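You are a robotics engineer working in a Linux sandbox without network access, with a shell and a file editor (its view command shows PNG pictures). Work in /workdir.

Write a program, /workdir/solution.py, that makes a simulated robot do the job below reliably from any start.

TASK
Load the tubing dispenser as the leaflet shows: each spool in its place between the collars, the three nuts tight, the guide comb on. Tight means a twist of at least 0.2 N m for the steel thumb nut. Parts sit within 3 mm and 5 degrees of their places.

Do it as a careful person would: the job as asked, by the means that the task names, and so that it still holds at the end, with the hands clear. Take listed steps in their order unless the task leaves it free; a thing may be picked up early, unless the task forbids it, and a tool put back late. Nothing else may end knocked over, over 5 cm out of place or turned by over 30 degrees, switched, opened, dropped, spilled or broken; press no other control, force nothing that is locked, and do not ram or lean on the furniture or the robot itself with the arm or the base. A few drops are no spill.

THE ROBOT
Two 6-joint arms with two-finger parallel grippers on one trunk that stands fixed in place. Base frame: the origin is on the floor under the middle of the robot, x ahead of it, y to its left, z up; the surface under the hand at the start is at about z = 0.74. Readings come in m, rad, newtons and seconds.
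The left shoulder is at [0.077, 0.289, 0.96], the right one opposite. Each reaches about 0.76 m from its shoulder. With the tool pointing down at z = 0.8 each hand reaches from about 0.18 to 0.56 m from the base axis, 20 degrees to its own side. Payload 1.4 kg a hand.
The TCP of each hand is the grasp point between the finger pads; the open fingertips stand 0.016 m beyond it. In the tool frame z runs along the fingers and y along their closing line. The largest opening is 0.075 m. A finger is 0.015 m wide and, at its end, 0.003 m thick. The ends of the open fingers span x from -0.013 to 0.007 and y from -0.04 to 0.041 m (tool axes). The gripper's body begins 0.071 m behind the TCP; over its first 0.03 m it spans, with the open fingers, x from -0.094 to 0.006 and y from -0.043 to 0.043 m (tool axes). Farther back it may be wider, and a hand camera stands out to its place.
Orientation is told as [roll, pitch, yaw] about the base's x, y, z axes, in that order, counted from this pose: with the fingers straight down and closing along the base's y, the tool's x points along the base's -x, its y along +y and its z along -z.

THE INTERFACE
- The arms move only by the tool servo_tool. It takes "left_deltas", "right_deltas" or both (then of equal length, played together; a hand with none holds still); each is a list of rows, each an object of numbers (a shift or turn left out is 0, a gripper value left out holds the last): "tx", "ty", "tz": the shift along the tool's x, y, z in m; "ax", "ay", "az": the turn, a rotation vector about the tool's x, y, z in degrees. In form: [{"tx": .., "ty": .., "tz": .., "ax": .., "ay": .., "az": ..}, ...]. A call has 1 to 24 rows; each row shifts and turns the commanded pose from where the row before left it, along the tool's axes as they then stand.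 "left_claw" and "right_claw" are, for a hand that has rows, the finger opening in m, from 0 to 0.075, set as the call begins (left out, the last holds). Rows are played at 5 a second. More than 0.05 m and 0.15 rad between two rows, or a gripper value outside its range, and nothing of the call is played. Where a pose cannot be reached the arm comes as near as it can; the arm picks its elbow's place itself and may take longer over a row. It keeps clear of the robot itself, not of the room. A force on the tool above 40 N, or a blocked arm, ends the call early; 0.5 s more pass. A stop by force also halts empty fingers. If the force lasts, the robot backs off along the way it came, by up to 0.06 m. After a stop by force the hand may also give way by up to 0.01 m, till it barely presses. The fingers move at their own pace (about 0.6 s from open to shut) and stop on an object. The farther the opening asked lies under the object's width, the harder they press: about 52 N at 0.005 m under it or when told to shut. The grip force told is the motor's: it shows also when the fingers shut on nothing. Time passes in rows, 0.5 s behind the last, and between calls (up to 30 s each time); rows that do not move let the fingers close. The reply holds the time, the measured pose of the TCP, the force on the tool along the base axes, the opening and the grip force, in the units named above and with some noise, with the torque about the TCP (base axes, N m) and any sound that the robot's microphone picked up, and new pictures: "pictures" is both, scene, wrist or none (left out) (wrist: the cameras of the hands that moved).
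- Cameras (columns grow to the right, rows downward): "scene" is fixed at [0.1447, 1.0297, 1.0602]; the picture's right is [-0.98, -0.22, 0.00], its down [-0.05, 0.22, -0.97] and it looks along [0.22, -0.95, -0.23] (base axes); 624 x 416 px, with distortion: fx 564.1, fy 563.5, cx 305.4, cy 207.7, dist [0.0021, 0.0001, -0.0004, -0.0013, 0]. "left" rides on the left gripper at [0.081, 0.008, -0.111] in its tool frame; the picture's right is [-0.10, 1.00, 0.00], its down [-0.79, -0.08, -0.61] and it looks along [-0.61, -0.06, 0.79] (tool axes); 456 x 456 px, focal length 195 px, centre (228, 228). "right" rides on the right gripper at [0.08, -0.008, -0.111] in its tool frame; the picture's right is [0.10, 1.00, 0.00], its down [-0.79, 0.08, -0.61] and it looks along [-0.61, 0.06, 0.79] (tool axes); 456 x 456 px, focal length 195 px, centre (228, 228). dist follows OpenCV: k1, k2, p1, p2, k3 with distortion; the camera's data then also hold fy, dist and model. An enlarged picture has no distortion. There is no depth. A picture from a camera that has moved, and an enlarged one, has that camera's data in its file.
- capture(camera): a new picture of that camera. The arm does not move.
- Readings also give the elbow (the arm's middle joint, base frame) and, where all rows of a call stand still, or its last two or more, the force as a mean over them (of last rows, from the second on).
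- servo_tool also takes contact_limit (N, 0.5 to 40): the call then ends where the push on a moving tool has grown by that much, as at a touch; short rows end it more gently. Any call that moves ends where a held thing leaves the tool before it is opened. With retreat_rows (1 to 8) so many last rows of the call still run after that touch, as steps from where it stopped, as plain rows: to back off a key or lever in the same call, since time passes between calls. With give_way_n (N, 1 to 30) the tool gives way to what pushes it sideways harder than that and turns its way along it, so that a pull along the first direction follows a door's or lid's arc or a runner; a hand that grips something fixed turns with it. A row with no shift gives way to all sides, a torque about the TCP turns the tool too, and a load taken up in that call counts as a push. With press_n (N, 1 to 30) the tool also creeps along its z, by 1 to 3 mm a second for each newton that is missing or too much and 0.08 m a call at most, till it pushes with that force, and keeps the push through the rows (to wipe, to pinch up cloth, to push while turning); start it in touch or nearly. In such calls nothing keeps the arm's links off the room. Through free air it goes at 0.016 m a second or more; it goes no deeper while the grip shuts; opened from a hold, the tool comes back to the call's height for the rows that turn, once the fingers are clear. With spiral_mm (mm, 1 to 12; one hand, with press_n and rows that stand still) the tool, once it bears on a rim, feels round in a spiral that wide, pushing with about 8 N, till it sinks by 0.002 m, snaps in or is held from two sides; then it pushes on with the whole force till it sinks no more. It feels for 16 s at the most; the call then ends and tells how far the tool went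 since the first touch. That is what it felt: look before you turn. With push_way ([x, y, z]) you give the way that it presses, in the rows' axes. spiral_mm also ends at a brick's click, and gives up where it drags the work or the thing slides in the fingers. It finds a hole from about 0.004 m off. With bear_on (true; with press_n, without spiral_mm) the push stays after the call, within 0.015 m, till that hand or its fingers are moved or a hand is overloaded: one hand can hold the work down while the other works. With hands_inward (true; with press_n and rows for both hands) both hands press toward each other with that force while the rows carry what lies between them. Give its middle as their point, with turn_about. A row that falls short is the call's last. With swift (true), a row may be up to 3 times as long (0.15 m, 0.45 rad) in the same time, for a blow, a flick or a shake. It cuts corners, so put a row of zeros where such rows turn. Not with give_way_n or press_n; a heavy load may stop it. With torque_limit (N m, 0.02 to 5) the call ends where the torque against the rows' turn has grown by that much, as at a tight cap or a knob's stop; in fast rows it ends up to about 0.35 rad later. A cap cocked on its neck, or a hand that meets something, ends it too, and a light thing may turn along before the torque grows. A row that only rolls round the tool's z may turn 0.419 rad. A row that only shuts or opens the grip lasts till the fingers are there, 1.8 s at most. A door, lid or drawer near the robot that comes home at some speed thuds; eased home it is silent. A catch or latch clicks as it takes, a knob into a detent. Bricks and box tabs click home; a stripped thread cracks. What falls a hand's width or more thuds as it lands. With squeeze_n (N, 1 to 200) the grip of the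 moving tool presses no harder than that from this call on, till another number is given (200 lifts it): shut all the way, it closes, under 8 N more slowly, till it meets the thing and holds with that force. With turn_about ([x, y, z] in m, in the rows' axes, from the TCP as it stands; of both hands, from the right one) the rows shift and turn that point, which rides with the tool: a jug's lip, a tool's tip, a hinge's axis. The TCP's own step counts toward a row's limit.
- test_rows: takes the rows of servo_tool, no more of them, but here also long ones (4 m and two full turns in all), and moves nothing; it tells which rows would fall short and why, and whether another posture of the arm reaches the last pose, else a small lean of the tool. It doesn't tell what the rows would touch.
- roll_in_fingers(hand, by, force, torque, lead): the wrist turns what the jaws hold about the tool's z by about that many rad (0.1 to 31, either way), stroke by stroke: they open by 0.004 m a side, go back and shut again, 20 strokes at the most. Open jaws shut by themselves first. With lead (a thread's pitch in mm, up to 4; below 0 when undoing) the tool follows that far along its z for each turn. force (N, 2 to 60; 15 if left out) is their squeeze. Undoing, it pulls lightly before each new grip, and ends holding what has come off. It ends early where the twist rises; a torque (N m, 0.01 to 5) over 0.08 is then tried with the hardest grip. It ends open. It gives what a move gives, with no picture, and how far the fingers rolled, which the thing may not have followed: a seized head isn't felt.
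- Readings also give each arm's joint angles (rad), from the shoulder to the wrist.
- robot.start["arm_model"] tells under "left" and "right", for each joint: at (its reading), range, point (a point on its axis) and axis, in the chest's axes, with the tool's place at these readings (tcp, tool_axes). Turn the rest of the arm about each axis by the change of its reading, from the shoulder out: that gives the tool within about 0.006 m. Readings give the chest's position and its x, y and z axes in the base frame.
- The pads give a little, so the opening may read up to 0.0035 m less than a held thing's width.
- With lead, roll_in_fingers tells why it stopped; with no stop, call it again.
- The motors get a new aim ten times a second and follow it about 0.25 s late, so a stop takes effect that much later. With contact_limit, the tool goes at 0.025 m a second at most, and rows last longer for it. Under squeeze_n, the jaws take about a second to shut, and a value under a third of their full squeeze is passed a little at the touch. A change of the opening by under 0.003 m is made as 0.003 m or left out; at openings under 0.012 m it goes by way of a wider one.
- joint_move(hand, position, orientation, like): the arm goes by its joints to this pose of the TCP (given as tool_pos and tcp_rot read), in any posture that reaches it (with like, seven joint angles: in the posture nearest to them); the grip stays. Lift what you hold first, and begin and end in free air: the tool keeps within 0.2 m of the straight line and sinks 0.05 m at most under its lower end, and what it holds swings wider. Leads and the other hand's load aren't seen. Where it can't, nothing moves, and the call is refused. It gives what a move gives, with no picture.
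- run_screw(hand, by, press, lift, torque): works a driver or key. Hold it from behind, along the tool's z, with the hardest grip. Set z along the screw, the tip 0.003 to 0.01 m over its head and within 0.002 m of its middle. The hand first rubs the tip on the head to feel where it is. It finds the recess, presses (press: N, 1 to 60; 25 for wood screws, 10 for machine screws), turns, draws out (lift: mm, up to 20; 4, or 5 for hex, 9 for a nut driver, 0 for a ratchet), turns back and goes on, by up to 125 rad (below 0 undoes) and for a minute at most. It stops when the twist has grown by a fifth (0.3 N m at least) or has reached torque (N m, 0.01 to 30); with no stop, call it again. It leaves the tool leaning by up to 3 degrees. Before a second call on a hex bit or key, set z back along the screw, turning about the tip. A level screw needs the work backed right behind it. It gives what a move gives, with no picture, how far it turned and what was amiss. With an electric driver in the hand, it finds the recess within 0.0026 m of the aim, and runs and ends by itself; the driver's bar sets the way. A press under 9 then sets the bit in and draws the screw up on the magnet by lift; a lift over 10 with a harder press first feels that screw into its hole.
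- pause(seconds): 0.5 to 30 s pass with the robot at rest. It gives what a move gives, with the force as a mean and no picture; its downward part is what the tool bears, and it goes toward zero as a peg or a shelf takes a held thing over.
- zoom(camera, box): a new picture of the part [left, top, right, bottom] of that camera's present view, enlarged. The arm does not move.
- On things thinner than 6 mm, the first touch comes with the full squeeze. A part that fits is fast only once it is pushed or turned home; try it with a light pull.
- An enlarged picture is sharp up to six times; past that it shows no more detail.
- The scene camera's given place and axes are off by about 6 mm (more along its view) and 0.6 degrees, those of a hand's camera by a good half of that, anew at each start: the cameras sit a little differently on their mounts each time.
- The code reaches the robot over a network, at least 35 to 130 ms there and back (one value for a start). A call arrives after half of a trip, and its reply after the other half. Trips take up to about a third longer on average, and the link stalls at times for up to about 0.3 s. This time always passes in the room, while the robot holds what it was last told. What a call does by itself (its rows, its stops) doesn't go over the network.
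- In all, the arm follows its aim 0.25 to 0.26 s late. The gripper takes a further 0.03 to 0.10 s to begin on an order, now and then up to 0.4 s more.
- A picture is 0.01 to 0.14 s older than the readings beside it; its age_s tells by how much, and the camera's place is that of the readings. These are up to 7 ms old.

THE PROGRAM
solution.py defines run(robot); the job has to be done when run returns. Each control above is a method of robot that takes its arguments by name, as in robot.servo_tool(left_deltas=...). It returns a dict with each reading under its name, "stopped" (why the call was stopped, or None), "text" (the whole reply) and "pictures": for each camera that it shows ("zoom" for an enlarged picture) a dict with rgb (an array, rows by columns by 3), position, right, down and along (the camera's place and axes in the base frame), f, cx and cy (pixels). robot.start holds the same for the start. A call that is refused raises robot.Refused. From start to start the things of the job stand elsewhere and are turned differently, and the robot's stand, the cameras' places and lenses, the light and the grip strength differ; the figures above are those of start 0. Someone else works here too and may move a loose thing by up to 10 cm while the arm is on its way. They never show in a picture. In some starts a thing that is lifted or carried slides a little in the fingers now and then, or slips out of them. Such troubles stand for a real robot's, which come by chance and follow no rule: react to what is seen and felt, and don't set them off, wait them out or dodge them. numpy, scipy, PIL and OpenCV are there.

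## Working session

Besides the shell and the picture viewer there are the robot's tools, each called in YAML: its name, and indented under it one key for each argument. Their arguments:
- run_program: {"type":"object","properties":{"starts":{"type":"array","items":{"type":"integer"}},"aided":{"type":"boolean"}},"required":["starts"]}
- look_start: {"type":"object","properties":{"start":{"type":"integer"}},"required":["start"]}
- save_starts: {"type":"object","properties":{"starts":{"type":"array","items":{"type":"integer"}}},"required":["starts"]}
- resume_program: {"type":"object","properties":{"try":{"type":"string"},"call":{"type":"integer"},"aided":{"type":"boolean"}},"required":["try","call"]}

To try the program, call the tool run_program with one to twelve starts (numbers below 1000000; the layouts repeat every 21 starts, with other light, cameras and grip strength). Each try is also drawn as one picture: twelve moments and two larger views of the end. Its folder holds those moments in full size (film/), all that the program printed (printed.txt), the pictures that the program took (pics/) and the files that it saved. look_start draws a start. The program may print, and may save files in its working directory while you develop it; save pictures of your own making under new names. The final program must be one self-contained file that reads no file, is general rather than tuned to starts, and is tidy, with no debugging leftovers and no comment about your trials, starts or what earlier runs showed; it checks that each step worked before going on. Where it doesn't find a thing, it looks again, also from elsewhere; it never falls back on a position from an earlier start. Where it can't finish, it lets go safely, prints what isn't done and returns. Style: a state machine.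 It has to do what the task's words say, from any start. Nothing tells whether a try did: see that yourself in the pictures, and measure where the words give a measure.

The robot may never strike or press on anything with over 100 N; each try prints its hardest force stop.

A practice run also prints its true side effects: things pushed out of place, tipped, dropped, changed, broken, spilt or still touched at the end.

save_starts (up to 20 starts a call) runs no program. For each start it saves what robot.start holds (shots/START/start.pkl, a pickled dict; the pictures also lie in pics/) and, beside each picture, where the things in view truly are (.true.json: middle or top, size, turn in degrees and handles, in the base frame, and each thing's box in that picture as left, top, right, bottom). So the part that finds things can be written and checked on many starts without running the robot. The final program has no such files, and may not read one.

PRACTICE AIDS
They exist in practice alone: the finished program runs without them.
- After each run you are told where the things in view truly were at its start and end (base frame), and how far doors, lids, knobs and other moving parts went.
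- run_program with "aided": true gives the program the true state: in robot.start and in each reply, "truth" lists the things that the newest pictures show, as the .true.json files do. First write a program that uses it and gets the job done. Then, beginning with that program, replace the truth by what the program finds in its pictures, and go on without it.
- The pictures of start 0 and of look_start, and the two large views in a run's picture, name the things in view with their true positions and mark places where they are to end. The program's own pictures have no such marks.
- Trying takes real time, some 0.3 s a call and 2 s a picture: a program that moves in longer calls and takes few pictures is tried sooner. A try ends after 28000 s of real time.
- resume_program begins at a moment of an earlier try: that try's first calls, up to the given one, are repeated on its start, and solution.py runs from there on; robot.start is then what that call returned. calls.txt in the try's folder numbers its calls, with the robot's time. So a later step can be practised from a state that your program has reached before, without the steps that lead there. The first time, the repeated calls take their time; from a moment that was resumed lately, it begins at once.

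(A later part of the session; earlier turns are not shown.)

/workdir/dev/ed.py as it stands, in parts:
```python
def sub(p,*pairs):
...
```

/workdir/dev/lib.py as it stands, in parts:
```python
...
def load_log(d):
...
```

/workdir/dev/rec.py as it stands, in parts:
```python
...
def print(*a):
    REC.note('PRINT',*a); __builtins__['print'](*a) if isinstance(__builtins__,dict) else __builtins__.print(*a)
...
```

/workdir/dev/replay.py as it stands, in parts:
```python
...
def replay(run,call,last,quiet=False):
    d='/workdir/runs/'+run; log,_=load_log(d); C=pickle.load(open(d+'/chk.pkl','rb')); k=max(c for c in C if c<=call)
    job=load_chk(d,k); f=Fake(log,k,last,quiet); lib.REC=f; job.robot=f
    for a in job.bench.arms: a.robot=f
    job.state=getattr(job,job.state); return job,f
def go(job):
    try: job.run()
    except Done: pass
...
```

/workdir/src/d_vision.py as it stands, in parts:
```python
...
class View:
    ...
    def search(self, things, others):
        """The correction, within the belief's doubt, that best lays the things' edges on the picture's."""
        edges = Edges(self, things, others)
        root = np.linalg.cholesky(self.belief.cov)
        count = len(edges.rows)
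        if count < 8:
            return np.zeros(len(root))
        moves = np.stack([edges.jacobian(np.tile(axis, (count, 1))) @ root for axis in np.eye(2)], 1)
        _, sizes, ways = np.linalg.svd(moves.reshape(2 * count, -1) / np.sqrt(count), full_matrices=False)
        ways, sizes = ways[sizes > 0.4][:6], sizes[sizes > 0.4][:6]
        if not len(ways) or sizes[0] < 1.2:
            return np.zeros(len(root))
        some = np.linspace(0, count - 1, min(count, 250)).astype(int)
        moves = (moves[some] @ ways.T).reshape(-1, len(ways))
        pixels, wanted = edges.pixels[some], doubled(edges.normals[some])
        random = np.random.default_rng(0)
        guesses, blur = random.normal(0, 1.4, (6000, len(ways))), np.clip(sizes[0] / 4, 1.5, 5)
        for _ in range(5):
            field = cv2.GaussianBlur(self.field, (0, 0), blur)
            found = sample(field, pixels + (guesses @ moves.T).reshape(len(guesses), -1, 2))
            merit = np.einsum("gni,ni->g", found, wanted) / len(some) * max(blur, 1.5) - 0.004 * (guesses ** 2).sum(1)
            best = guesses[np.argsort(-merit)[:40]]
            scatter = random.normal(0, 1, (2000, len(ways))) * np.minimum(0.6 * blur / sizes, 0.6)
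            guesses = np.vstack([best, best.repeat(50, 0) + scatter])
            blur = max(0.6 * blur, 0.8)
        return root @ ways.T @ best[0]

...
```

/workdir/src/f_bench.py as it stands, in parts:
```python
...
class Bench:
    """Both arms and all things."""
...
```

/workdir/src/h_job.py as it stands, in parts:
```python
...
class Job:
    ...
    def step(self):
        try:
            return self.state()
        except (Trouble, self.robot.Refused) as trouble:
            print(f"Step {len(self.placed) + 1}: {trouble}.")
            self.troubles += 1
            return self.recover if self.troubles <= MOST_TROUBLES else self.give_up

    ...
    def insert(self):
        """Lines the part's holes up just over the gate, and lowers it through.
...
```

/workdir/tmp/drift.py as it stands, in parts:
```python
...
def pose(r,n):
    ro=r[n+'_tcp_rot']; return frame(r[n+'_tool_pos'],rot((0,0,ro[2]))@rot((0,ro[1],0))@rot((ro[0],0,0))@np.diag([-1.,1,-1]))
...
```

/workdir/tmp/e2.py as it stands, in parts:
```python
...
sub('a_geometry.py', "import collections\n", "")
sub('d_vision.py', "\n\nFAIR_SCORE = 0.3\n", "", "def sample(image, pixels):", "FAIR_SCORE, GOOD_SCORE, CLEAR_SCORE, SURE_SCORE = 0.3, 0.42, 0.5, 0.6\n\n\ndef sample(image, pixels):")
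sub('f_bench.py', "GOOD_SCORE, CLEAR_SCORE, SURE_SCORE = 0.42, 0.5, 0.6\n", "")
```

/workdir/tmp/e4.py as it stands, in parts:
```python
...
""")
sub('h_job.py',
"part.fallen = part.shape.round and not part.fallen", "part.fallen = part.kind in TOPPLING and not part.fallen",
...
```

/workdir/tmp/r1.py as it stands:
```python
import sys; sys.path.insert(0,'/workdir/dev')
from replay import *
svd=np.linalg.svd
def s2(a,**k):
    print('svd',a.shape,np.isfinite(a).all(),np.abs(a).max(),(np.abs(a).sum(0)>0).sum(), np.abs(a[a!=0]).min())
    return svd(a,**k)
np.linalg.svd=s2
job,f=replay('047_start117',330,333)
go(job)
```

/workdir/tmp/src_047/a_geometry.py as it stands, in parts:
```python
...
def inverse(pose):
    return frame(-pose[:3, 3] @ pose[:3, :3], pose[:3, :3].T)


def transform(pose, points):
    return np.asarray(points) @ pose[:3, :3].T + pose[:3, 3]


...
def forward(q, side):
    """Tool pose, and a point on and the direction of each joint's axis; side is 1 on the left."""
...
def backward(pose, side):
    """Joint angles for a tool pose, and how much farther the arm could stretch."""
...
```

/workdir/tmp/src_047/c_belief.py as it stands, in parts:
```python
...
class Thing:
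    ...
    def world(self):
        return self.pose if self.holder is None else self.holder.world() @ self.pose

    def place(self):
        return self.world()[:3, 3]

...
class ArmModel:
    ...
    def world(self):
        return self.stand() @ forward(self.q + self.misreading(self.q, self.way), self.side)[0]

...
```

```bash
cd /workdir; python3 - <<'E'
import sys; sys.path.insert(0,'/workdir/dev')
from ed import sub
sub('d_vision.py',
'''        _, sizes, ways = np.linalg.svd(moves.reshape(2 * count, -1) / np.sqrt(count), full_matrices=False)
        ways, sizes = ways[sizes > 0.4][:6], sizes[sizes > 0.4][:6]
''','''        variances, ways = np.linalg.eigh(np.vstack(moves).T @ np.vstack(moves) / count)
        largest = np.flatnonzero(variances > 0.4 ** 2)[::-1][:6]
        ways, sizes = ways.T[largest], np.sqrt(variances[largest])
''')
sub('h_job.py','''        except (Trouble, self.robot.Refused) as trouble:
''','''        except (Trouble, self.robot.Refused, np.linalg.LinAlgError) as trouble:
''')
E
python3 tmp/r1.py 2>&1 | cut -c1-200 | tail -4
cat > tmp/r2.py <<'E'
import sys; sys.path.insert(0,'/workdir/dev')
from lib import *
log,_=load_log('runs/047_start122')
for i in list(range(317,346))+list(range(462,476)):
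    n,kw,r=log[i]
    if r.get('truth'):
        T={t['name']:t for t in r['truth']}
        if i==319: print(r['truth'][:1], list(T))
        print(i,n,[(k,v.get('middle'),v.get('turn',v.get('turned'))) for k,v in T.items() if 'bar' in k or 'base' in k or 'dispenser' in k])
E
python3 tmp/r2.py | cut -c1-700
```

```text
[330]    way (0, 34, 1) 0.018
[332]    confirm base [73.52]
[333]    confirm bar [95.24]
[333]    slid 1 [0.25 0.16]
317 zoom [('top bar', None, None)]
318 servo_tool [('top bar', None, None)]
[{'name': 'brass foot collar', 'centre': [0.49, 0.108, 0.758], 'size': [0.026, 0.026, 0.012], 'yaw': -38.0, 'tilt': 0, 'foot_top_z': [0.752, 0.764]}] ['brass foot collar', 'black tubing spool', 'red tubing spool', 'blue tubing spool', 'black spacer', 'yellow tubing spool', 'green tubing spool', 'orange tubing spool', 'white brake collar', 'top bar']
319 zoom [('top bar', None, None)]
320 zoom [('top bar', None, None)]
321 servo_tool [('top bar', None, None)]
322 servo_tool [('top bar', None, None)]
323 servo_tool [('top bar', None, None)]
324 servo_tool [('top bar', None, None)]
325 servo_tool [('top bar', None, None)]
326 zoom [('top bar', None, None)]
327 servo_tool [('top bar', None, None)]
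328 zoom [('top bar', None, None)]
329 servo_tool [('top bar', None, None)]
330 servo_tool [('top bar', None, None)]
331 servo_tool [('top bar', None, None)]
332 servo_tool [('top bar', None, None)]
333 servo_tool [('top bar', None, None)]
334 zoom [('top bar', None, None)]
335 servo_tool [('top bar', None, None)]
336 servo_tool [('top bar', None, None)]
337 servo_tool [('top bar', None, None)]
338 servo_tool [('top bar', None, None)]
339 servo_tool [('top bar', None, None)]
340 zoom [('top bar', None, None)]
341 servo_tool [('top bar', None, None)]
342 servo_tool [('top bar', None, None)]
343 servo_tool [('top bar', None, None)]
344 servo_tool [('top bar', None, None)]
345 servo_tool [('top bar', None, None)]
462 zoom [('top bar', None, None)]
463 servo_tool [('top bar', None, None)]
464 zoom [('top bar', None, None)]
465 zoom [('top bar', None, None)]
466 servo_tool [('top bar', None, None)]
467 servo_tool [('top bar', None, None)]
468 servo_tool [('top bar', None, None)]
469 servo_tool [('top bar', None, None)]
470 servo_tool [('top bar', None, None)]
471 servo_tool [('top bar', None, None)]
472 servo_tool [('top bar', None, None)]
473 servo_tool [('top bar', None, None)]
474 servo_tool [('top bar', None, None)]
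475 servo_tool [('top bar', None, None)]
```

```bash
cd /workdir; cat > tmp/r2.py <<'E'
import sys; sys.path.insert(0,'/workdir/dev')
from lib import *
log,_=load_log('runs/047_start122')
for i in list(range(317,446))+list(range(462,476)):
    n,kw,r=log[i]
    if r.get('truth') and n=='zoom':
        print(i,[(t['name'][:6],t['centre'],t['yaw'],t['tilt'],t['foot_top_z']) for t in r['truth'] if 'bar' in t['name']],[t['centre'][:2] for t in r['truth'] if 'white' in t['name']])
E
python3 tmp/r2.py | cut -c1-200; cat dev/ov.py | head -30
```

```text
317 [('top ba', [0.358, 0.075, 0.773], -96.0, 1, [0.767, 0.779])] [[0.491, 0.108], [0.49, -0.068], [0.49, 0.02]]
319 [('top ba', [0.488, 0.022, 0.906], -90.0, 1, [0.899, 0.913])] [[0.491, 0.108], [0.49, -0.068], [0.49, 0.02]]
320 [('top ba', [0.488, 0.022, 0.906], -90.0, 1, [0.899, 0.913])] [[0.491, 0.108], [0.49, -0.068], [0.49, 0.02]]
326 [('top ba', [0.487, 0.018, 0.907], -90.0, 1, [0.9, 0.914])] [[0.491, 0.108], [0.49, -0.068], [0.49, 0.02]]
328 [('top ba', [0.489, 0.018, 0.898], -90.0, 0, [0.892, 0.904])] [[0.491, 0.108], [0.49, -0.068], [0.49, 0.02]]
334 [('top ba', [0.487, 0.018, 0.906], -90.0, 1, [0.9, 0.913])] [[0.491, 0.108], [0.49, -0.068], [0.49, 0.02]]
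340 [('top ba', [0.488, 0.018, 0.896], -89.0, 0, [0.89, 0.903])] [[0.491, 0.108], [0.49, -0.068], [0.49, 0.02]]
346 [('top ba', [0.487, 0.019, 0.907], -89.0, 1, [0.9, 0.915])] [[0.491, 0.108], [0.49, -0.068], [0.49, 0.02]]
352 [('top ba', [0.489, 0.018, 0.897], -89.0, 0, [0.89, 0.903])] [[0.491, 0.108], [0.49, -0.068], [0.49, 0.02]]
356 [('top ba', [0.488, 0.019, 0.908], -89.0, 1, [0.901, 0.915])] [[0.491, 0.108], [0.49, -0.068], [0.49, 0.02]]
360 [('top ba', [0.489, 0.018, 0.897], -90.0, 0, [0.89, 0.903])] [[0.491, 0.108], [0.49, -0.068], [0.49, 0.02]]
366 [('top ba', [0.488, 0.019, 0.908], -89.0, 1, [0.901, 0.915])] [[0.491, 0.108], [0.49, -0.068], [0.49, 0.02]]
368 [('top ba', [0.488, 0.017, 0.898], -89.0, 0, [0.892, 0.905])] [[0.491, 0.108], [0.49, -0.068], [0.49, 0.02]]
382 [('top ba', [0.488, 0.019, 0.903], -89.0, 1, [0.895, 0.911])] [[0.491, 0.108], [0.49, -0.068], [0.49, 0.02]]
383 [('top ba', [0.488, 0.019, 0.903], -89.0, 1, [0.895, 0.911])] [[0.491, 0.108], [0.49, -0.068], [0.49, 0.02]]
387 [('top ba', [0.488, 0.018, 0.907], -89.0, 1, [0.9, 0.914])] [[0.491, 0.108], [0.49, -0.068], [0.49, 0.02]]
389 [('top ba', [0.488, 0.017, 0.898], -90.0, 0, [0.891, 0.904])] [[0.491, 0.108], [0.49, -0.068], [0.49, 0.02]]
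395 [('top ba', [0.488, 0.019, 0.907], -89.0, 1, [0.901, 0.914])] [[0.491, 0.108], [0.49, -0.068], [0.49, 0.02]]
401 [('top ba', [0.489, 0.018, 0.896], -89.0, 0, [0.89, 0.902])] [[0.491, 0.108], [0.49, -0.068], [0.49, 0.02]]
407 [('top ba', [0.488, 0.018, 0.906], -89.0, 1, [0.899, 0.913])] [[0.491, 0.108], [0.49, -0.068], [0.49, 0.02]]
415 [('top ba', [0.489, 0.018, 0.897], -90.0, 0, [0.891, 0.904])] [[0.491, 0.108], [0.49, -0.068], [0.49, 0.02]]
419 [('top ba', [0.487, 0.018, 0.906], -89.0, 1, [0.9, 0.913])] [[0.491, 0.108], [0.49, -0.068], [0.49, 0.02]]
425 [('top ba', [0.49, 0.018, 0.898], -90.0, 0, [0.892, 0.904])] [[0.491, 0.108], [0.49, -0.068], [0.49, 0.02]]
435 [('top ba', [0.488, 0.019, 0.905], -89.0, 1, [0.898, 0.913])] [[0.491, 0.108], [0.49, -0.068], [0.49, 0.02]]
439 [('top ba', [0.488, 0.017, 0.896], -89.0, 1, [0.889, 0.902])] [[0.491, 0.108], [0.49, -0.068], [0.49, 0.02]]
462 [('top ba', [0.356, 0.072, 0.773], -95.0, 1, [0.766, 0.781])] [[0.491, 0.108], [0.49, -0.068], [0.49, 0.02]]
464 [('top ba', [0.489, 0.017, 0.906], -89.0, 1, [0.899, 0.913])] [[0.491, 0.108], [0.49, -0.068], [0.49, 0.02]]
465 [('top ba', [0.489, 0.017, 0.906], -89.0, 1, [0.899, 0.913])] [[0.491, 0.108], [0.49, -0.068], [0.49, 0.02]]
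# ov.py RUN call call ... : overlays of fits -> tmp/a.png
import sys; sys.path.insert(0,'/workdir/dev')
from lib import *
d='/workdir/runs/'+sys.argv[1]; log,_=load_log(d); base,fits=pickle.load(open(d+'/fits.pkl','rb'))
args=sys.argv[2:]; plain='-p' in args; args=[a for a in args if a!='-p']
calls=[c for a in args for c in (range(int(a.split('-')[0]),int(a.split('-')[1])+1) if '-' in a else [int(a)])]
ims=[]
for c in calls:
    r=log[c-base][2]
    if not isinstance(r,dict): continue
    for k,p in r.get('pictures',{}).items():
        im=cv2.resize(with_rgb(p)['rgb'],(456,456)).copy(); F=[f for f in fits if f[0]==c]
        if F and not plain:
            for (u,v),h in zip(F[-1][1].astype(float),F[-1][2]): cv2.circle(im,(int(u+.5),int(v+.5)),1,(0,255,0) if h else (255,0,255),-1)
        cv2.putText(im,str(c),(4,16),0,0.55,(255,255,0),2); ims.append(im)
save('/workdir/tmp/a.png',ims,min(4,len(ims)))
```

```bash
cd /workdir; python3 dev/ov.py 047_start122 319 320 326 328 340 382 464 465; cat > tmp/r3.py <<'E'
import sys; sys.path.insert(0,'/workdir/dev')
from replay import *
job,f=replay('047_start122',317,345,True)
B=job.bench
c=Bench.confirm
def c2(s,arm,thing,*a,**k):
    r=c(s,arm,thing,*a,**k); p=job.plan.part
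    sd=np.sqrt(np.diag(B.belief.cov))
    print(f.k,thing.kind,'bar',p.place()*1000,'base',B.base.place()*1000,'rel',transform(inverse(B.base.world()),p.place())*1000,'inhand',p.pose[:3,3]*1000,'sd',sd[p.index][:3]*1000,sd[B.base.index][:3]*1000)
    return r
Bench.confirm=c2
go(job)
E
python3 tmp/r3.py
```

```text
319 base bar [493.45  22.07 900.1 ] base [494.53  18.02 740.33] rel [ -1.34   4.08 159.76] inhand [ 6.1   0.1  19.74] sd [0.29 0.14 0.37] [2.42 2.18 0.07]
320 bar bar [493.42  22.08 900.16] base [494.41  17.92 740.32] rel [ -1.26   4.2  159.84] inhand [ 6.08  0.14 19.45] sd [0.3  0.15 0.4 ] [2.41 2.16 0.07]
326 bar bar [492.32  18.28 901.2 ] base [494.4   17.8  740.31] rel [ -2.41   0.53 160.89] inhand [ 6.11  0.16 19.47] sd [0.3  0.15 0.4 ] [2.41 2.16 0.07]
328 bar bar [493.9   18.48 891.94] base [494.43  17.8  740.31] rel [ -0.84   0.71 151.62] inhand [ 6.12  0.15 19.42] sd [0.3  0.15 0.4 ] [2.41 2.15 0.07]
334 bar bar [492.28  18.53 900.59] base [494.43  17.8  740.31] rel [ -2.48   0.78 160.27] inhand [ 6.15  0.17 19.39] sd [0.3  0.15 0.4 ] [2.41 2.15 0.07]
340 bar bar [493.6   17.96 890.1 ] base [494.47  17.76 740.31] rel [ -1.18   0.23 149.78] inhand [ 6.16  0.19 19.41] sd [0.29 0.15 0.4 ] [2.41 2.15 0.07]
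```

View /workdir/tmp/a.png

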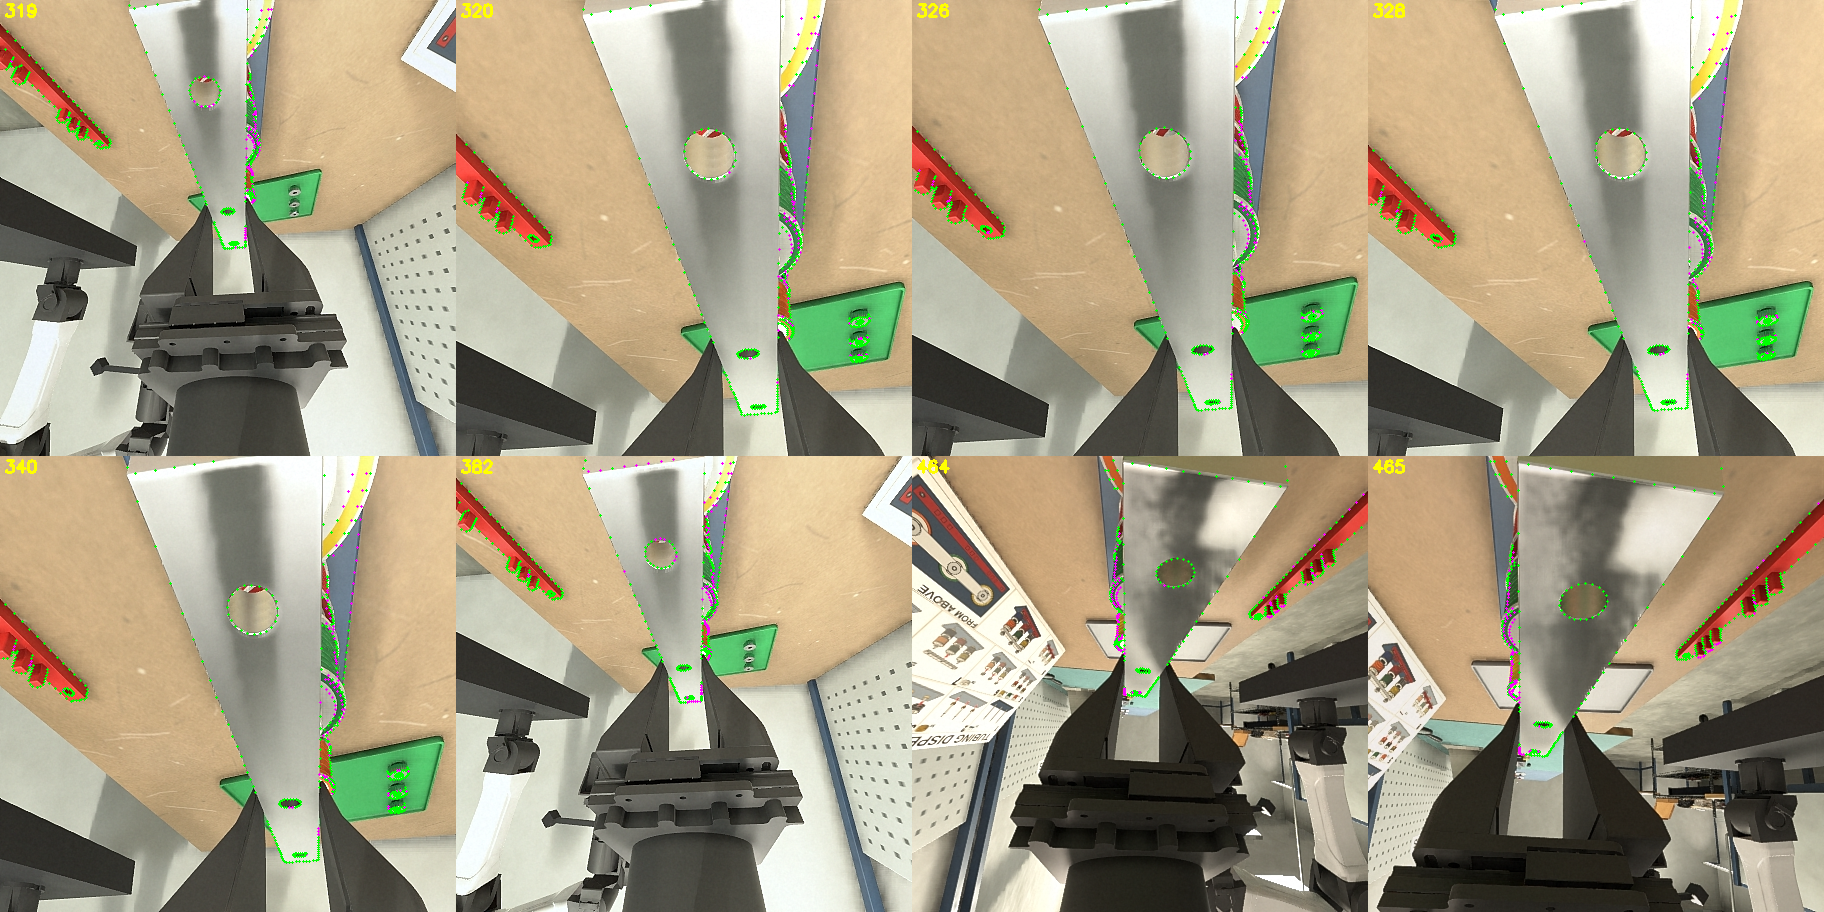

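```bash
cd /workdir; cat > tmp/r4.py <<'E'
import glob,re,collections
H=collections.defaultdict(list)
for f in sorted(glob.glob('runs/04[0-37]_start*/notes.txt')):
    kind=None;n=0
    for l in open(f):
        m=re.search(r'== approach \d+ (\w+)',l)
        if m: kind=m.group(1); n=0
        if ' sunk ' in l: n+=1
        if ('== release' in l or '== put_back' in l) and n: H[kind].append((n,'release' in l,f[5:17])); n=0
for k,v in H.items(): print(k,len(v),sorted(collections.Counter(a for a,b,c in v).items()),[(a,b,c) for a,b,c in v if a>3 or not b])
E
python3 tmp/r4.py; for s in 119 121 120; do echo "--- $s"; grep -B14 -A6 "PRINT Step" runs/047_start$s/notes.txt | grep -v "fit \|way\|slid 1" | cut -c1-130; done
```

```text
nut 70 [(1, 66), (2, 2), (3, 2)] [(1, False, '043_start102'), (1, False, '047_start119')]
brass 72 [(1, 66), (2, 1), (3, 4), (6, 1)] [(6, True, '047_start123')]
spool 144 [(1, 137), (2, 4), (3, 2), (4, 1)] [(4, True, '043_start102')]
spacer 72 [(1, 65), (2, 5), (4, 1), (5, 1)] [(5, True, '043_start110'), (4, True, '043_start110')]
white 72 [(1, 63), (2, 3), (3, 1), (4, 3), (6, 1), (7, 1)] [(4, True, '043_start101'), (4, True, '043_start108'), (4, True, '047_start114'), (7, True, '047_start118'), (6, True, '047_start124')]
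bar 24 [(1, 21), (2, 2), (12, 1)] [(12, False, '047_start122')]
comb 22 [(1, 18), (2, 2), (3, 2)] []
--- 119
[129] == release 4
[131] == check 4
[132]    confirm spool [90.1]
[132] == next_step 5
[132] == choose 5
[132] == approach 5 spool left tilt 40 merit 0.99 seat  lean 0 0.00
[135]    confirm spool [82.8]
[137]    confirm spool [19.9 24.5]
[137] PRINT Step 6: the spool is not under the fingers.
[137] == recover 5
[138] == search 5
[140] == choose 5
--
[407]    sunk -4.05 [-2.8 -3.9] [1.8, 1.1, 1.1]
[409]    pulled -0.28 9.11 [-2.3, -3.6, -1.3]
[410] == insert 16
[411]    confirm nut [99.9]
[412]    land [1.9 0.2] high [-0.9]
[414]    land [-0.6 -0.9] high [3.5]
[416]    land [1. 1.] high [-1.4]
[418]    land [0.  0.4] high [-1.2]
[419]    confirm nut [95.9]
[420]    land [-2.9 -2.8] high [18.9]
[420] PRINT Step 17: the right hand does not get to its goal.
[420] == recover 16
[421] == search 16
[421] == carry 16
[423]    confirm base [82.8]
[423] == insert 16
[424]    confirm nut [97.5]
[425]    land [1.8 1.9] high [-4.5]
[427]    land [16.1 14.4] high [-35.6]
[427] PRINT Step 17: the right hand does not get to its goal.
[427] == recover 16
[428] == put_back 16
[433]    confirm nut [85.9]
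[433] == choose 16
--- 121
[21] == approach 0 brass collar left tilt 50 merit 0.71 seat  lean 0 0.00
[24]    confirm brass collar [87.]
[26]    confirm brass collar [86.1]
[27]    land [-3.5  7.2] high [12.8]
[29]    land [-3.2  5.9] high [12.1]
[31]    land [-3.3  5.5] high [7.9]
[33]    land [-1.9  3.9] high [5.9]
[35]    land [-2.   3.7] high [5.1]
[37]    land [-2.3  3.3] high [4.5]
[39]    land [-1.7  3.5] high [4.8]
[41]    land [-2.   4.2] high [5.2]
[42] PRINT Step 1: the left hand does not get to its goal.
[42] == recover 0
[44] == search 0
--
[98]    confirm base [79.5]
[98] == insert 2
[99]    confirm brass collar [86.8]
[100]    land [ 1.1 -0.5] high [1.6]
[101]    sunk -11.67 [ 0.4 -0.9] [0.8, -1.2, 0.4]
[102]    low 29.70 30.40 [0.7, 0.1, 0.8]
[102] == release 2
[104] == check 2
[105]    confirm brass collar [95.3]
[105] == next_step 3
[105] == choose 3
[105] PRINT Step 4: no black spool is to be found.
[105] == recover 3
[106] == search 3
[106] == choose 3
[106] == approach 3 spool left tilt 40 merit 0.99 seat  lean 0 0.00
--
[121]    sunk -8.85 [0.5 1.4] [1.5, -0.6, 0.0]
[122]    low 19.50 19.85 [-0.7, -0.7, 0.3]
[122] == release 3
[124] == check 3
[125]    confirm spool [94.]
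[125] == next_step 4
[125] == choose 4
[125] == approach 4 spool left tilt 40 merit 0.98 seat  lean 0 0.00
[128]    confirm spool [46.8 46.3]
[128] PRINT Step 5: the spool is not where it was.
[128] == recover 4
[129] == search 4
[131] == choose 4
--- 120
[304]    confirm bar [92.7]
[306]    confirm bar [95.4]
[307]    land [0.8 1. ] high [-0.9]
[307] == pick 15
[310]    confirm bar [93.7]
[310] == carry 15
[311] STOPPED stopped in row 7 (right hand): the held thing left the tool; the commanded pose is now the measured one
[311] SOUND heard: thud
[311] PRINT Step 16: the right arm was stopped in row 7 (right hand): the held thing left the tool; the commanded pose is now the 
[311] == recover 15
[312] == search 15
--
[364]    confirm nut [95.1]
[364] == next_step 17
[364] == choose 17
[364] == approach 17 nut right tilt 35 merit 1.13 seat  lean 0 0.00
[368]    confirm nut [89.4]
[370]    confirm nut [93.3]
[371]    land [-0.2 -0.3] high [0.9]
[371] == pick 17
[373] STOPPED stopped in row 5 (right hand): the held thing left the tool; the commanded pose is now the measured one
[373] PRINT Step 18: the right arm was stopped in row 5 (right hand): the held thing left the tool; the commanded pose is now the 
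[373] == recover 17
[374] == search 17
```

```bash
cd /workdir; sed -n "/^\[39[0-9]\] == approach/,/^\[433\] == choose/p" runs/047_start119/notes.txt | grep -v "fit \|slid 1" | cut -c1-130 | head -12; cat tmp/p1.py; python3 tmp/p1.py 047_start119 404 430 right | cut -c1-210
```

```text
import pickle,sys,numpy as np
np.set_printoptions(precision=1,suppress=True,linewidth=200)
run,a,b=sys.argv[1],int(sys.argv[2]),int(sys.argv[3]); side=sys.argv[4] if len(sys.argv)>4 else 'right'
log,notes=pickle.load(open(f'runs/{run}/log.pkl','rb'))
for i in range(a,b+1):
    n,kw,r=log[i]
    if n=='servo_tool':
        rows=kw.get(side+'_deltas')
        print(i,len(rows or []),np.array(r[side+'_tool_pos'])*1000,np.degrees(r[side+'_tcp_rot']),r[side+'_force'],r[side+'_moment'],r[side+'_opening'],r['stopped'])
    else:
        t=r.get('truth') or []
        print(i,n,[(x['name'],np.array(x['centre'])*1000,x.get('tilt'),x.get('yaw')) for x in t if 'nut' in x['name'] or 'bar' in x['name'] or 'base' in x['name']])
404 3 [533.7 157.3 926.8] [  1.5 -52.7  62.8] [-1.2, -0.9, 0.0] [-0.01, 0.05, -0.01] 0.0246 None
405 3 [531.  156.  941.8] [  1.3 -52.9  63. ] [5.5, 4.8, 0.0] [-0.01, 0.08, 0.01] 0.0246 None
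406 4 [531.5 157.3 923.1] [  1.4 -52.5  63.1] [-1.6, -1.2, 0.4] [0.0, -0.02, -0.02] 0.0246 None
407 4 [534.4 160.2 914. ] [  0.8 -53.3  63.6] [1.8, 1.1, 1.1] [-0.03, 0.04, -0.02] 0.0246 None
408 7 [527.1 163.5 917. ] [  4.9 -52.   20.3] [-5.1, -5.8, -1.9] [0.01, -0.07, 0.08] 0.0246 None
409 4 [526.8 162.7 926.1] [  4.9 -51.9  20.2] [-2.3, -3.6, -1.3] [0.06, 0.0, -0.01] 0.0246 None
410 6 [534.7 152.3 932.2] [  1.6 -52.4  62.4] [-1.5, -0.8, -0.9] [0.0, 0.03, -0.1] 0.0246 None
411 zoom [('top bar', array([535.,  70., 873.]), 0, 92.0)]
412 4 [526.  157.1 921.4] [  2.3 -49.8  63.1] [-4.6, -4.3, -0.9] [0.08, -0.01, -0.02] 0.0246 None
413 4 [526.7 152.6 920.6] [  3.1 -48.5  61.8] [-3.7, -2.1, -1.4] [0.03, -0.05, 0.0] 0.0246 None
414 3 [532.7 155.3 927.4] [  1.4 -50.4  62.9] [2.6, 2.0, -0.2] [-0.05, 0.07, 0.01] 0.0246 None
415 3 [529.5 151.9 924.9] [  2.9 -48.9  61.8] [-1.8, -0.6, -0.3] [0.02, -0.06, -0.01] 0.0246 None
416 3 [532.1 153.8 922.3] [  2.2 -49.9  62. ] [3.3, 3.0, -0.2] [-0.03, 0.05, 0.04] 0.0246 None
417 4 [530.6 151.9 921.3] [  2.8 -48.7  61.8] [-0.1, 0.0, -0.4] [-0.02, -0.02, -0.03] 0.0246 None
418 3 [533.8 154.1 922.5] [  1.9 -50.   62.3] [3.5, 2.2, -0.4] [-0.05, 0.03, 0.01] 0.0246 None
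419 zoom [('top bar', array([535.,  70., 873.]), 0, 92.0)]
420 3 [529.9 161.6 943.3] [  1.1 -52.1  63.5] [2.3, 1.1, 1.2] [0.0, 0.0, 0.01] 0.0246 None
421 3 [517.4 152.1 929.7] [  4.2 -47.5  61.4] [0.4, 0.1, -0.1] [-0.01, -0.02, -0.04] 0.0246 None
422 3 [530.3 156.9 930.2] [  1.6 -50.   63. ] [-0.6, 0.3, 0.5] [0.02, 0.01, 0.05] 0.0246 None
423 zoom [('top bar', array([535.,  70., 873.]), 0, 92.0)]
424 zoom [('top bar', array([535.,  70., 873.]), 0, 92.0)]
425 4 [530.9 154.8 919.7] [  2.6 -49.6  64.1] [-2.5, -1.5, 6.1] [0.01, 0.01, -0.06] 0.0246 None
426 4 [519.7 148.4 905. ] [  4.4 -45.6  62.4] [1.2, -0.3, 0.2] [-0.01, 0.04, 0.03] 0.0246 None
427 5 [517.3 146.8 889.3] [  5.4 -43.9  61.5] [-0.9, -1.1, -0.7] [-0.03, 0.06, -0.02] 0.0246 None
428 3 [525.  154.1 930.3] [  2.3 -49.1  63.8] [-0.1, 0.6, 4.2] [0.11, -0.1, -0.04] 0.0246 None
429 20 [ 687.1 -322.7  808.3] [  2.9 -52.8  -4.6] [-1.6, -0.4, 1.6] [-0.02, 0.06, 0.03] 0.0246 None
430 7 [ 684.4 -323.5  771.7] [  2.7 -52.6  -4.6] [-0.3, 0.1, 1.0] [0.02, 0.05, -0.01] 0.0246 None
```

```bash
cd /workdir; python3 tmp/p1.py 047_start121 23 33 left | cut -c1-210; python3 dev/ov.py 047_start121 24 26 -p; cat > tmp/r2.py <<'E'
import sys; sys.path.insert(0,'/workdir/dev')
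from lib import *
log,_=load_log('runs/047_start118')
for i in list(range(258,318)):
    n,kw,r=log[i]
    if r.get('truth') and n=='zoom':
        print(i,[(t['centre'],t['tilt']) for t in r['truth'] if 'white' in t['name'] and t['centre'][2]>0.8],[t['centre'][:2] for t in r['truth'] if 'yellow' in t['name']])
E
python3 tmp/r2.py
```

```text
23 20 [ 430.9 -269.8  814.6] [ -1.9 -54.8 -55.2] [-0.9, 1.8, 1.4] [0.05, 0.07, 0.0] 0.046 None
24 zoom [('top bar', array([470.,  24., 746.]), 0, -96.0)]
25 5 [ 420.  -281.8  794.9] [ -2.  -54.1 -54.9] [-2.4, 3.9, 0.0] [-0.01, -0.03, -0.03] 0.046 None
26 zoom [('top bar', array([470.,  24., 746.]), 0, -96.0)]
27 4 [ 423.3 -288.4  793.5] [ -2.2 -56.1 -55.1] [-3.4, 6.9, 2.3] [-0.04, 0.0, -0.01] 0.046 None
28 3 [ 422.8 -281.2  796.2] [ -2.1 -54.6 -54.6] [2.3, -4.1, -1.2] [0.0, -0.02, -0.02] 0.046 None
29 4 [ 426.7 -284.8  793.4] [ -1.9 -56.8 -54.7] [1.2, -1.0, 2.2] [0.07, 0.06, 0.03] 0.046 None
30 4 [ 424.9 -280.9  798.9] [ -2.2 -54.6 -54.7] [-0.4, 1.0, -0.4] [-0.05, -0.03, 0.0] 0.046 None
31 5 [ 427.3 -284.1  789.6] [ -2.5 -57.2 -54.2] [0.6, -2.7, 1.3] [0.05, -0.02, 0.01] 0.046 None
32 4 [ 425.9 -279.4  799.1] [ -1.7 -54.5 -54.7] [0.1, 0.3, -0.9] [-0.07, 0.05, 0.03] 0.046 None
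33 5 [ 422.7 -284.8  787.7] [ -2.3 -56.7 -54.7] [0.8, -1.5, 2.2] [0.09, -0.02, -0.04] 0.046 None
259 [([0.488, 0.156, 0.906], 0)] [[0.49, 0.157]]
260 [([0.488, 0.156, 0.906], 0)] [[0.49, 0.157]]
264 [([0.49, 0.159, 0.891], 0)] [[0.49, 0.157]]
266 [([0.49, 0.158, 0.878], 0)] [[0.49, 0.157]]
270 [([0.49, 0.158, 0.889], 0)] [[0.49, 0.157]]
272 [([0.49, 0.158, 0.878], 0)] [[0.49, 0.157]]
276 [([0.49, 0.158, 0.888], 0)] [[0.49, 0.157]]
278 [([0.49, 0.159, 0.88], 0)] [[0.49, 0.157]]
282 [([0.49, 0.158, 0.891], 0)] [[0.49, 0.157]]
288 [([0.49, 0.157, 0.875], 0)] [[0.49, 0.157]]
298 [([0.491, 0.158, 0.888], 0)] [[0.49, 0.157]]
300 [([0.49, 0.157, 0.876], 0)] [[0.49, 0.157]]
310 [([0.487, 0.157, 0.906], 0)] [[0.49, 0.157]]
311 [([0.487, 0.157, 0.906], 0)] [[0.49, 0.157]]
317 [([0.49, 0.158, 0.86], 0)] [[0.49, 0.157]]
```

```bash
cd /workdir; cat > tmp/r5.py <<'E'
import sys; sys.path.insert(0,'/workdir/dev')
from lib import *
np.set_printoptions(precision=3)
log,notes=load_log('runs/'+sys.argv[1]); a,b=int(sys.argv[2]),int(sys.argv[3])
for n in notes:
    if a<=n[0]<=b:
        s=1 if n[1]=='left' else -1
        print(n[0],'want',n[2][1:4],'aim',n[4][1:4],'got',n[3][1:4],'err',((n[3]-n[2])*1000).round(),'spare %.1f'%(1000*backward(forward(n[2],s)[0],s)[1]), [l[:90] for l in log[n[0]][2]['text'].split('\n') if 'reach' in l or 'short' in l or 'limit' in l])
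E
python3 tmp/r5.py 047_start119 402 429; python3 tmp/r5.py 047_start121 23 41;  python3 tmp/r5.py 047_start118 258 275
```

```text
402 want [1.088 0.615 0.569] aim [1.102 0.62  0.556] got [1.094 0.619 0.568] err [-1.  7.  4. -1. -0. -2.] spare 9.1 []
403 want [1.077 0.6   0.594] aim [1.05  0.586 0.601] got [1.079 0.592 0.599] err [ 1.  2. -8.  5. -2.  5.] spare 8.3 []
404 want [1.083 0.621 0.566] aim [1.098 0.626 0.553] got [1.086 0.619 0.563] err [-1.  2. -2. -3. -2.  0.] spare 9.3 []
405 want [1.077 0.6   0.594] aim [1.05  0.586 0.601] got [1.067 0.597 0.6  ] err [  1. -10.  -3.   5.   3.   1.] spare 8.3 []
406 want [1.075 0.647 0.55 ] aim [1.089 0.651 0.537] got [1.075 0.651 0.546] err [ 0.  1.  4. -4. -4. -4.] spare 10.6 []
408 want [1.069 0.693 0.513] aim [1.083 0.679 0.521] got [1.057 0.709 0.499] err [  3. -11.  16. -14.   0.  -3.] spare 13.2 []
409 want [1.061 0.665 0.539] aim [1.076 0.651 0.546] got [1.058 0.67  0.539] err [-1. -3.  5. -0. -0.  2.] spare 11.6 []
410 want [1.083 0.591 0.598] aim [1.098 0.578 0.605] got [1.079 0.607 0.589] err [ -2.  -5.  16. -10.  -0.   1.] spare 7.9 []
412 want [1.142 0.495 0.684] aim [1.156 0.481 0.691] got [1.146 0.49  0.688] err [-1.  4. -5.  4. -2. -0.] spare 4.2 []
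413 want [1.206 0.32  0.79 ] aim [1.221 0.335 0.797] got [1.188 0.395 0.763] err [ -3. -18.  75. -27.   0.   3.] spare 0.4 []
414 want [1.153 0.471 0.686] aim [1.126 0.476 0.673] got [1.172 0.421 0.716] err [  1.  19. -50.  30.   4.  -1.] spare 3.4 []
415 want [1.208 0.318 0.786] aim [1.223 0.335 0.794] got [1.209 0.34  0.788] err [-1.  1. 22.  2. -2.  1.] spare 0.4 []
416 want [1.145 0.493 0.67 ] aim [1.118 0.497 0.657] got [1.158 0.466 0.694] err [  1.  12. -27.  24.   4.   3.] spare 4.1 []
417 want [1.21  0.317 0.784] aim [1.224 0.335 0.791] got [1.23  0.311 0.8  ] err [-1. 20. -6. 17. -3. -3.] spare 0.4 []
418 want [1.156 0.472 0.679] aim [1.129 0.476 0.666] got [1.185 0.41  0.721] err [  1.  29. -61.  42.   4.  -0.] spare 3.4 []
420 want [1.166 0.443 0.704] aim [1.138 0.448 0.69 ] got [1.154 0.412 0.71 ] err [ -1. -12. -31.   7.  -3.   4.] spare 2.7 []
421 want [1.213 0.241 0.827] aim [1.185 0.335 0.834] got [1.185 0.354 0.826] err [  1. -27. 113.  -0.  -4.  -0.] spare 0.0 []
422 want [1.198 0.347 0.77 ] aim [1.212 0.335 0.757] got [1.223 0.304 0.789] err [ -2.  25. -43.  19.  -1.  -5.] spare 0.7 []
425 want [1.264 0.241 0.821] aim [1.279 0.335 0.829] got [1.244 0.297 0.794] err [ -4. -20.  56. -28. -14.  -4.] spare 0.0 []
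426 want [1.24  0.241 0.843] aim [1.213 0.335 0.851] got [1.278 0.246 0.883] err [-3. 38.  5. 40. -4. -0.] spare 0.0 []
427 want [1.261 0.241 0.822] aim [1.233 0.335 0.809] got [1.314 0.222 0.902] err [ -1.  53. -19.  80.  -0.   2.] spare 0.0 []
428 want [1.277 0.241 0.921] aim [1.25  0.335 0.929] got [1.198 0.342 0.799] err [   1.  -78.  100. -123.    0.    2.] spare 0.0 []
429 want [ 0.986  1.326 -0.087] aim [ 1.     1.312 -0.1  ] got [ 0.983  1.316 -0.08 ] err [ -1.  -4. -10.   7.  -2.   3.] spare 74.2 []
23 want [1.198 0.882 0.107] aim [1.217 0.871 0.096] got [1.197 0.885 0.103] err [ 2. -1.  3. -4. -2.  7.] spare 26.3 []
25 want [1.269 0.809 0.124] aim [1.288 0.798 0.133] got [1.268 0.815 0.113] err [  2.  -1.   6. -11.   3.   5.] spare 20.7 []
27 want [1.302 0.801 0.097] aim [1.321 0.79  0.085] got [1.292 0.794 0.075] err [  0. -10.  -7. -21.  -1.  -2.] spare 20.2 []
28 want [1.274 0.806 0.119] aim [1.25  0.813 0.128] got [1.266 0.817 0.105] err [ -3.  -7.  11. -14.   0.   2.] spare 20.5 []
29 want [1.291 0.838 0.069] aim [1.311 0.845 0.058] got [1.275 0.84  0.036] err [  2. -17.   1. -33.   4.  -1.] spare 22.9 []
30 want [1.274 0.807 0.119] aim [1.251 0.796 0.128] got [1.267 0.807 0.114] err [-1. -7. -0. -5. -3. -2.] spare 20.6 []
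31 want [1.279 0.864 0.056] aim [1.298 0.871 0.045] got [1.276 0.859 0.009] err [ -0.  -3.  -5. -47.   0.   3.] spare 24.9 []
32 want [1.273 0.807 0.119] aim [1.25  0.796 0.129] got [1.263 0.81  0.117] err [ -1. -10.   3.  -2.   4.  -1.] spare 20.6 []
33 want [1.274 0.872 0.052] aim [1.294 0.879 0.041] got [1.274 0.864 0.014] err [  0.  -1.  -7. -38.  -1.   2.] spare 25.5 []
34 want [1.274 0.807 0.119] aim [1.293 0.796 0.129] got [1.267 0.824 0.108] err [ -5.  -6.  17. -11.  -6.  -2.] spare 20.6 []
35 want [1.272 0.875 0.05 ] aim [1.291 0.882 0.039] got [1.276 0.862 0.016] err [  2.   4. -13. -35.   3.   2.] spare 25.8 []
36 want [1.273 0.807 0.119] aim [1.25  0.796 0.129] got [1.266 0.81  0.112] err [-3. -7.  3. -7. -4. -4.] spare 20.6 []
37 want [1.273 0.875 0.05 ] aim [1.292 0.882 0.039] got [1.275 0.867 0.009] err [  2.   3.  -8. -41.   6.   2.] spare 25.8 []
38 want [1.273 0.807 0.119] aim [1.25  0.796 0.129] got [1.265 0.827 0.099] err [ -3.  -7.  20. -20.  -2.  -2.] spare 20.6 []
39 want [1.273 0.875 0.05 ] aim [1.292 0.882 0.039] got [1.274 0.868 0.01 ] err [  4.   1.  -7. -40.   5.  -0.] spare 25.8 []
40 want [1.273 0.807 0.119] aim [1.293 0.796 0.129] got [1.267 0.824 0.112] err [-2. -6. 17. -7. -4. -4.] spare 20.6 []
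41 want [1.272 0.875 0.05 ] aim [1.291 0.882 0.039] got [1.278 0.857 0.017] err [  1.   6. -18. -33.   4.   2.] spare 25.8 []
258 want [0.862 0.982 0.452] aim [0.879 0.97  0.461] got [0.849 1.007 0.443] err [  2. -13.  26.  -9.   0.  -1.] spare 35.1 []
261 want [0.875 1.072 0.35 ] aim [0.892 1.079 0.338] got [0.872 1.076 0.349] err [ 1. -4.  3. -1. -4.  3.] spare 44.0 []
263 want [0.868 1.033 0.395] aim [0.846 1.022 0.404] got [0.873 1.02  0.404] err [  1.   4. -13.   9.  -0.  -0.] spare 40.0 []
265 want [0.869 1.081 0.342] aim [0.847 1.087 0.33 ] got [0.867 1.084 0.34 ] err [-3. -2.  3. -2.  2. -0.] spare 44.9 []
267 want [0.867 1.086 0.337] aim [0.847 1.092 0.326] got [0.868 1.087 0.335] err [ 1.  1.  2. -2.  0. -2.] spare 45.4 []
269 want [0.862 1.047 0.382] aim [0.84  1.036 0.391] got [0.861 1.054 0.372] err [ -0.  -1.   7. -10.   0.   2.] spare 41.4 []
271 want [0.871 1.082 0.341] aim [0.888 1.088 0.329] got [0.871 1.083 0.34 ] err [ 0.  0.  1. -0.  1.  3.] spare 45.0 []
273 want [0.873 1.076 0.348] aim [0.89  1.064 0.357] got [0.879 1.068 0.358] err [-1.  6. -8. 10. -1. -1.] spare 44.4 []
275 want [0.866 1.037 0.392] aim [0.844 1.025 0.401] got [0.867 1.04  0.389] err [ 0.  1.  3. -3.  3. -4.] spare 40.4 []
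```

```bash
cd /workdir; python3 - <<'E'
import sys; sys.path.insert(0,'/workdir/dev')
from lib import *
log,notes=load_log('runs/047_start121')
print(log[31][2]['text'][:1500])
print([(t['name'],t['centre']) for t in log[26][2]['truth']])
E
sed -n '/^\[42\] PRINT/,/^\[70\]/p' runs/047_start121/notes.txt | grep -v "fit \|way" | head -24 | cut -c1-120; ls runs/047_start121/film | head -20
```

```text
clock: 58.6
left_tool_pos: [0.4273, -0.2841, 0.7896]
left_tcp_rot: [-0.044, -0.998, -0.946]
left_force: [0.6, -2.7, 1.3]
left_moment: [0.05, -0.02, 0.01]
left_opening: 0.046
left_grip_force: 0.0
left_joint angles: [1.011, 1.276, 0.0, 0.859, 0.009, 1.581, 0.035]
left_elbow: [0.2049, 0.0688, 1.037]
right_tool_pos: [0.282, -0.3139, 0.9779]
right_tcp_rot: [0.001, -0.127, 0.003]
right_force: [0.7, -0.9, 0.2]
right_moment: [0.0, 0.0, -0.04]
right_opening: 0.075
right_grip_force: 0.0
right_joint angles: [-0.058, -0.14, 0.0, 1.95, 1.204, 1.562, -0.061]
right_elbow: [0.0431, -0.2989, 1.221]
left joints allow a turn about the tool's z of: [2.094, -1.92]
chest position: [-0.0, -0.0001, 0.9602]
chest axes: [[1.0, 0.0, 0.0], [0.0, 1.0, 0.0], [0.0, 0.0, 1.0]]
[('brass foot collar', [0.437, -0.273, 0.75]), ('brass foot collar', [0.464, -0.329, 0.75]), ('brass foot collar', [0.491, -0.384, 0.75]), ('black tubing spool', [0.577, 0.39, 0.762]), ('red tubing spool', [0.5, 0.292, 0.762]), ('blue tubing spool', [0.664, 0.4, 0.762]), ('black spacer', [0.47, -0.266, 0.753]), ('black spacer', [0.52, -0.301, 0.753]), ('black spacer', [0.547, -0.357, 0.753]), ('yellow tubing spool', [0.675, 0.313, 0.762]), ('green tubing spool', [0.49, 0.38, 0.762]), ('orange tubing spool', [0.587, 0.303, 0.762]), ('white brake collar', [0.548, -0.219, 0.75]), ('white brake collar', [0.575, -0.274, 0.75]), ('white brake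 collar', [0.602, -0.33, 0.75]), ('top bar', [0.47, 0.024, 0.746])]
[42] PRINT Step 1: the left hand does not get to its goal.
[42] == recover 0
[44] == search 0
[46] == choose 0
[46] == approach 0 brass collar right tilt 50 merit 0.41 seat  lean 0 0.00
[50]    confirm brass collar [85.6]
[52]    confirm brass collar [89.9]
[53]    land [-0.8  1.1] high [0.5]
[53] == pick 0
[56]    confirm brass collar [93.2]
[56]    slid 1 [0.1 0.4]
[56] == carry 0
[58]    confirm base [83.5]
[58] == insert 0
[59]    confirm brass collar [81.7]
[59]    slid 1 [0.1 0.1]
[60]    land [ 1. -2.] high [0.2]
[62]    land [ 1.1 -0.7] high [0.2]
[63]    sunk -8.03 [ 0.5 -1.2] [0.1, 0.8, 0.5]
[64]    low 29.70 30.49 [-0.9, 0.4, 1.1]
[64] == release 0
[66] == check 0
[67]    crept
[69]    confirm brass collar [93.9]
00_0s.png
01_49s.png
02_97s.png
03_167s.png
04_261s.png
05_403s.png
06_620s.png
07_764s.png
08_943s.png
09_1167s.png
10_1442s.png
11_1712s.png
```

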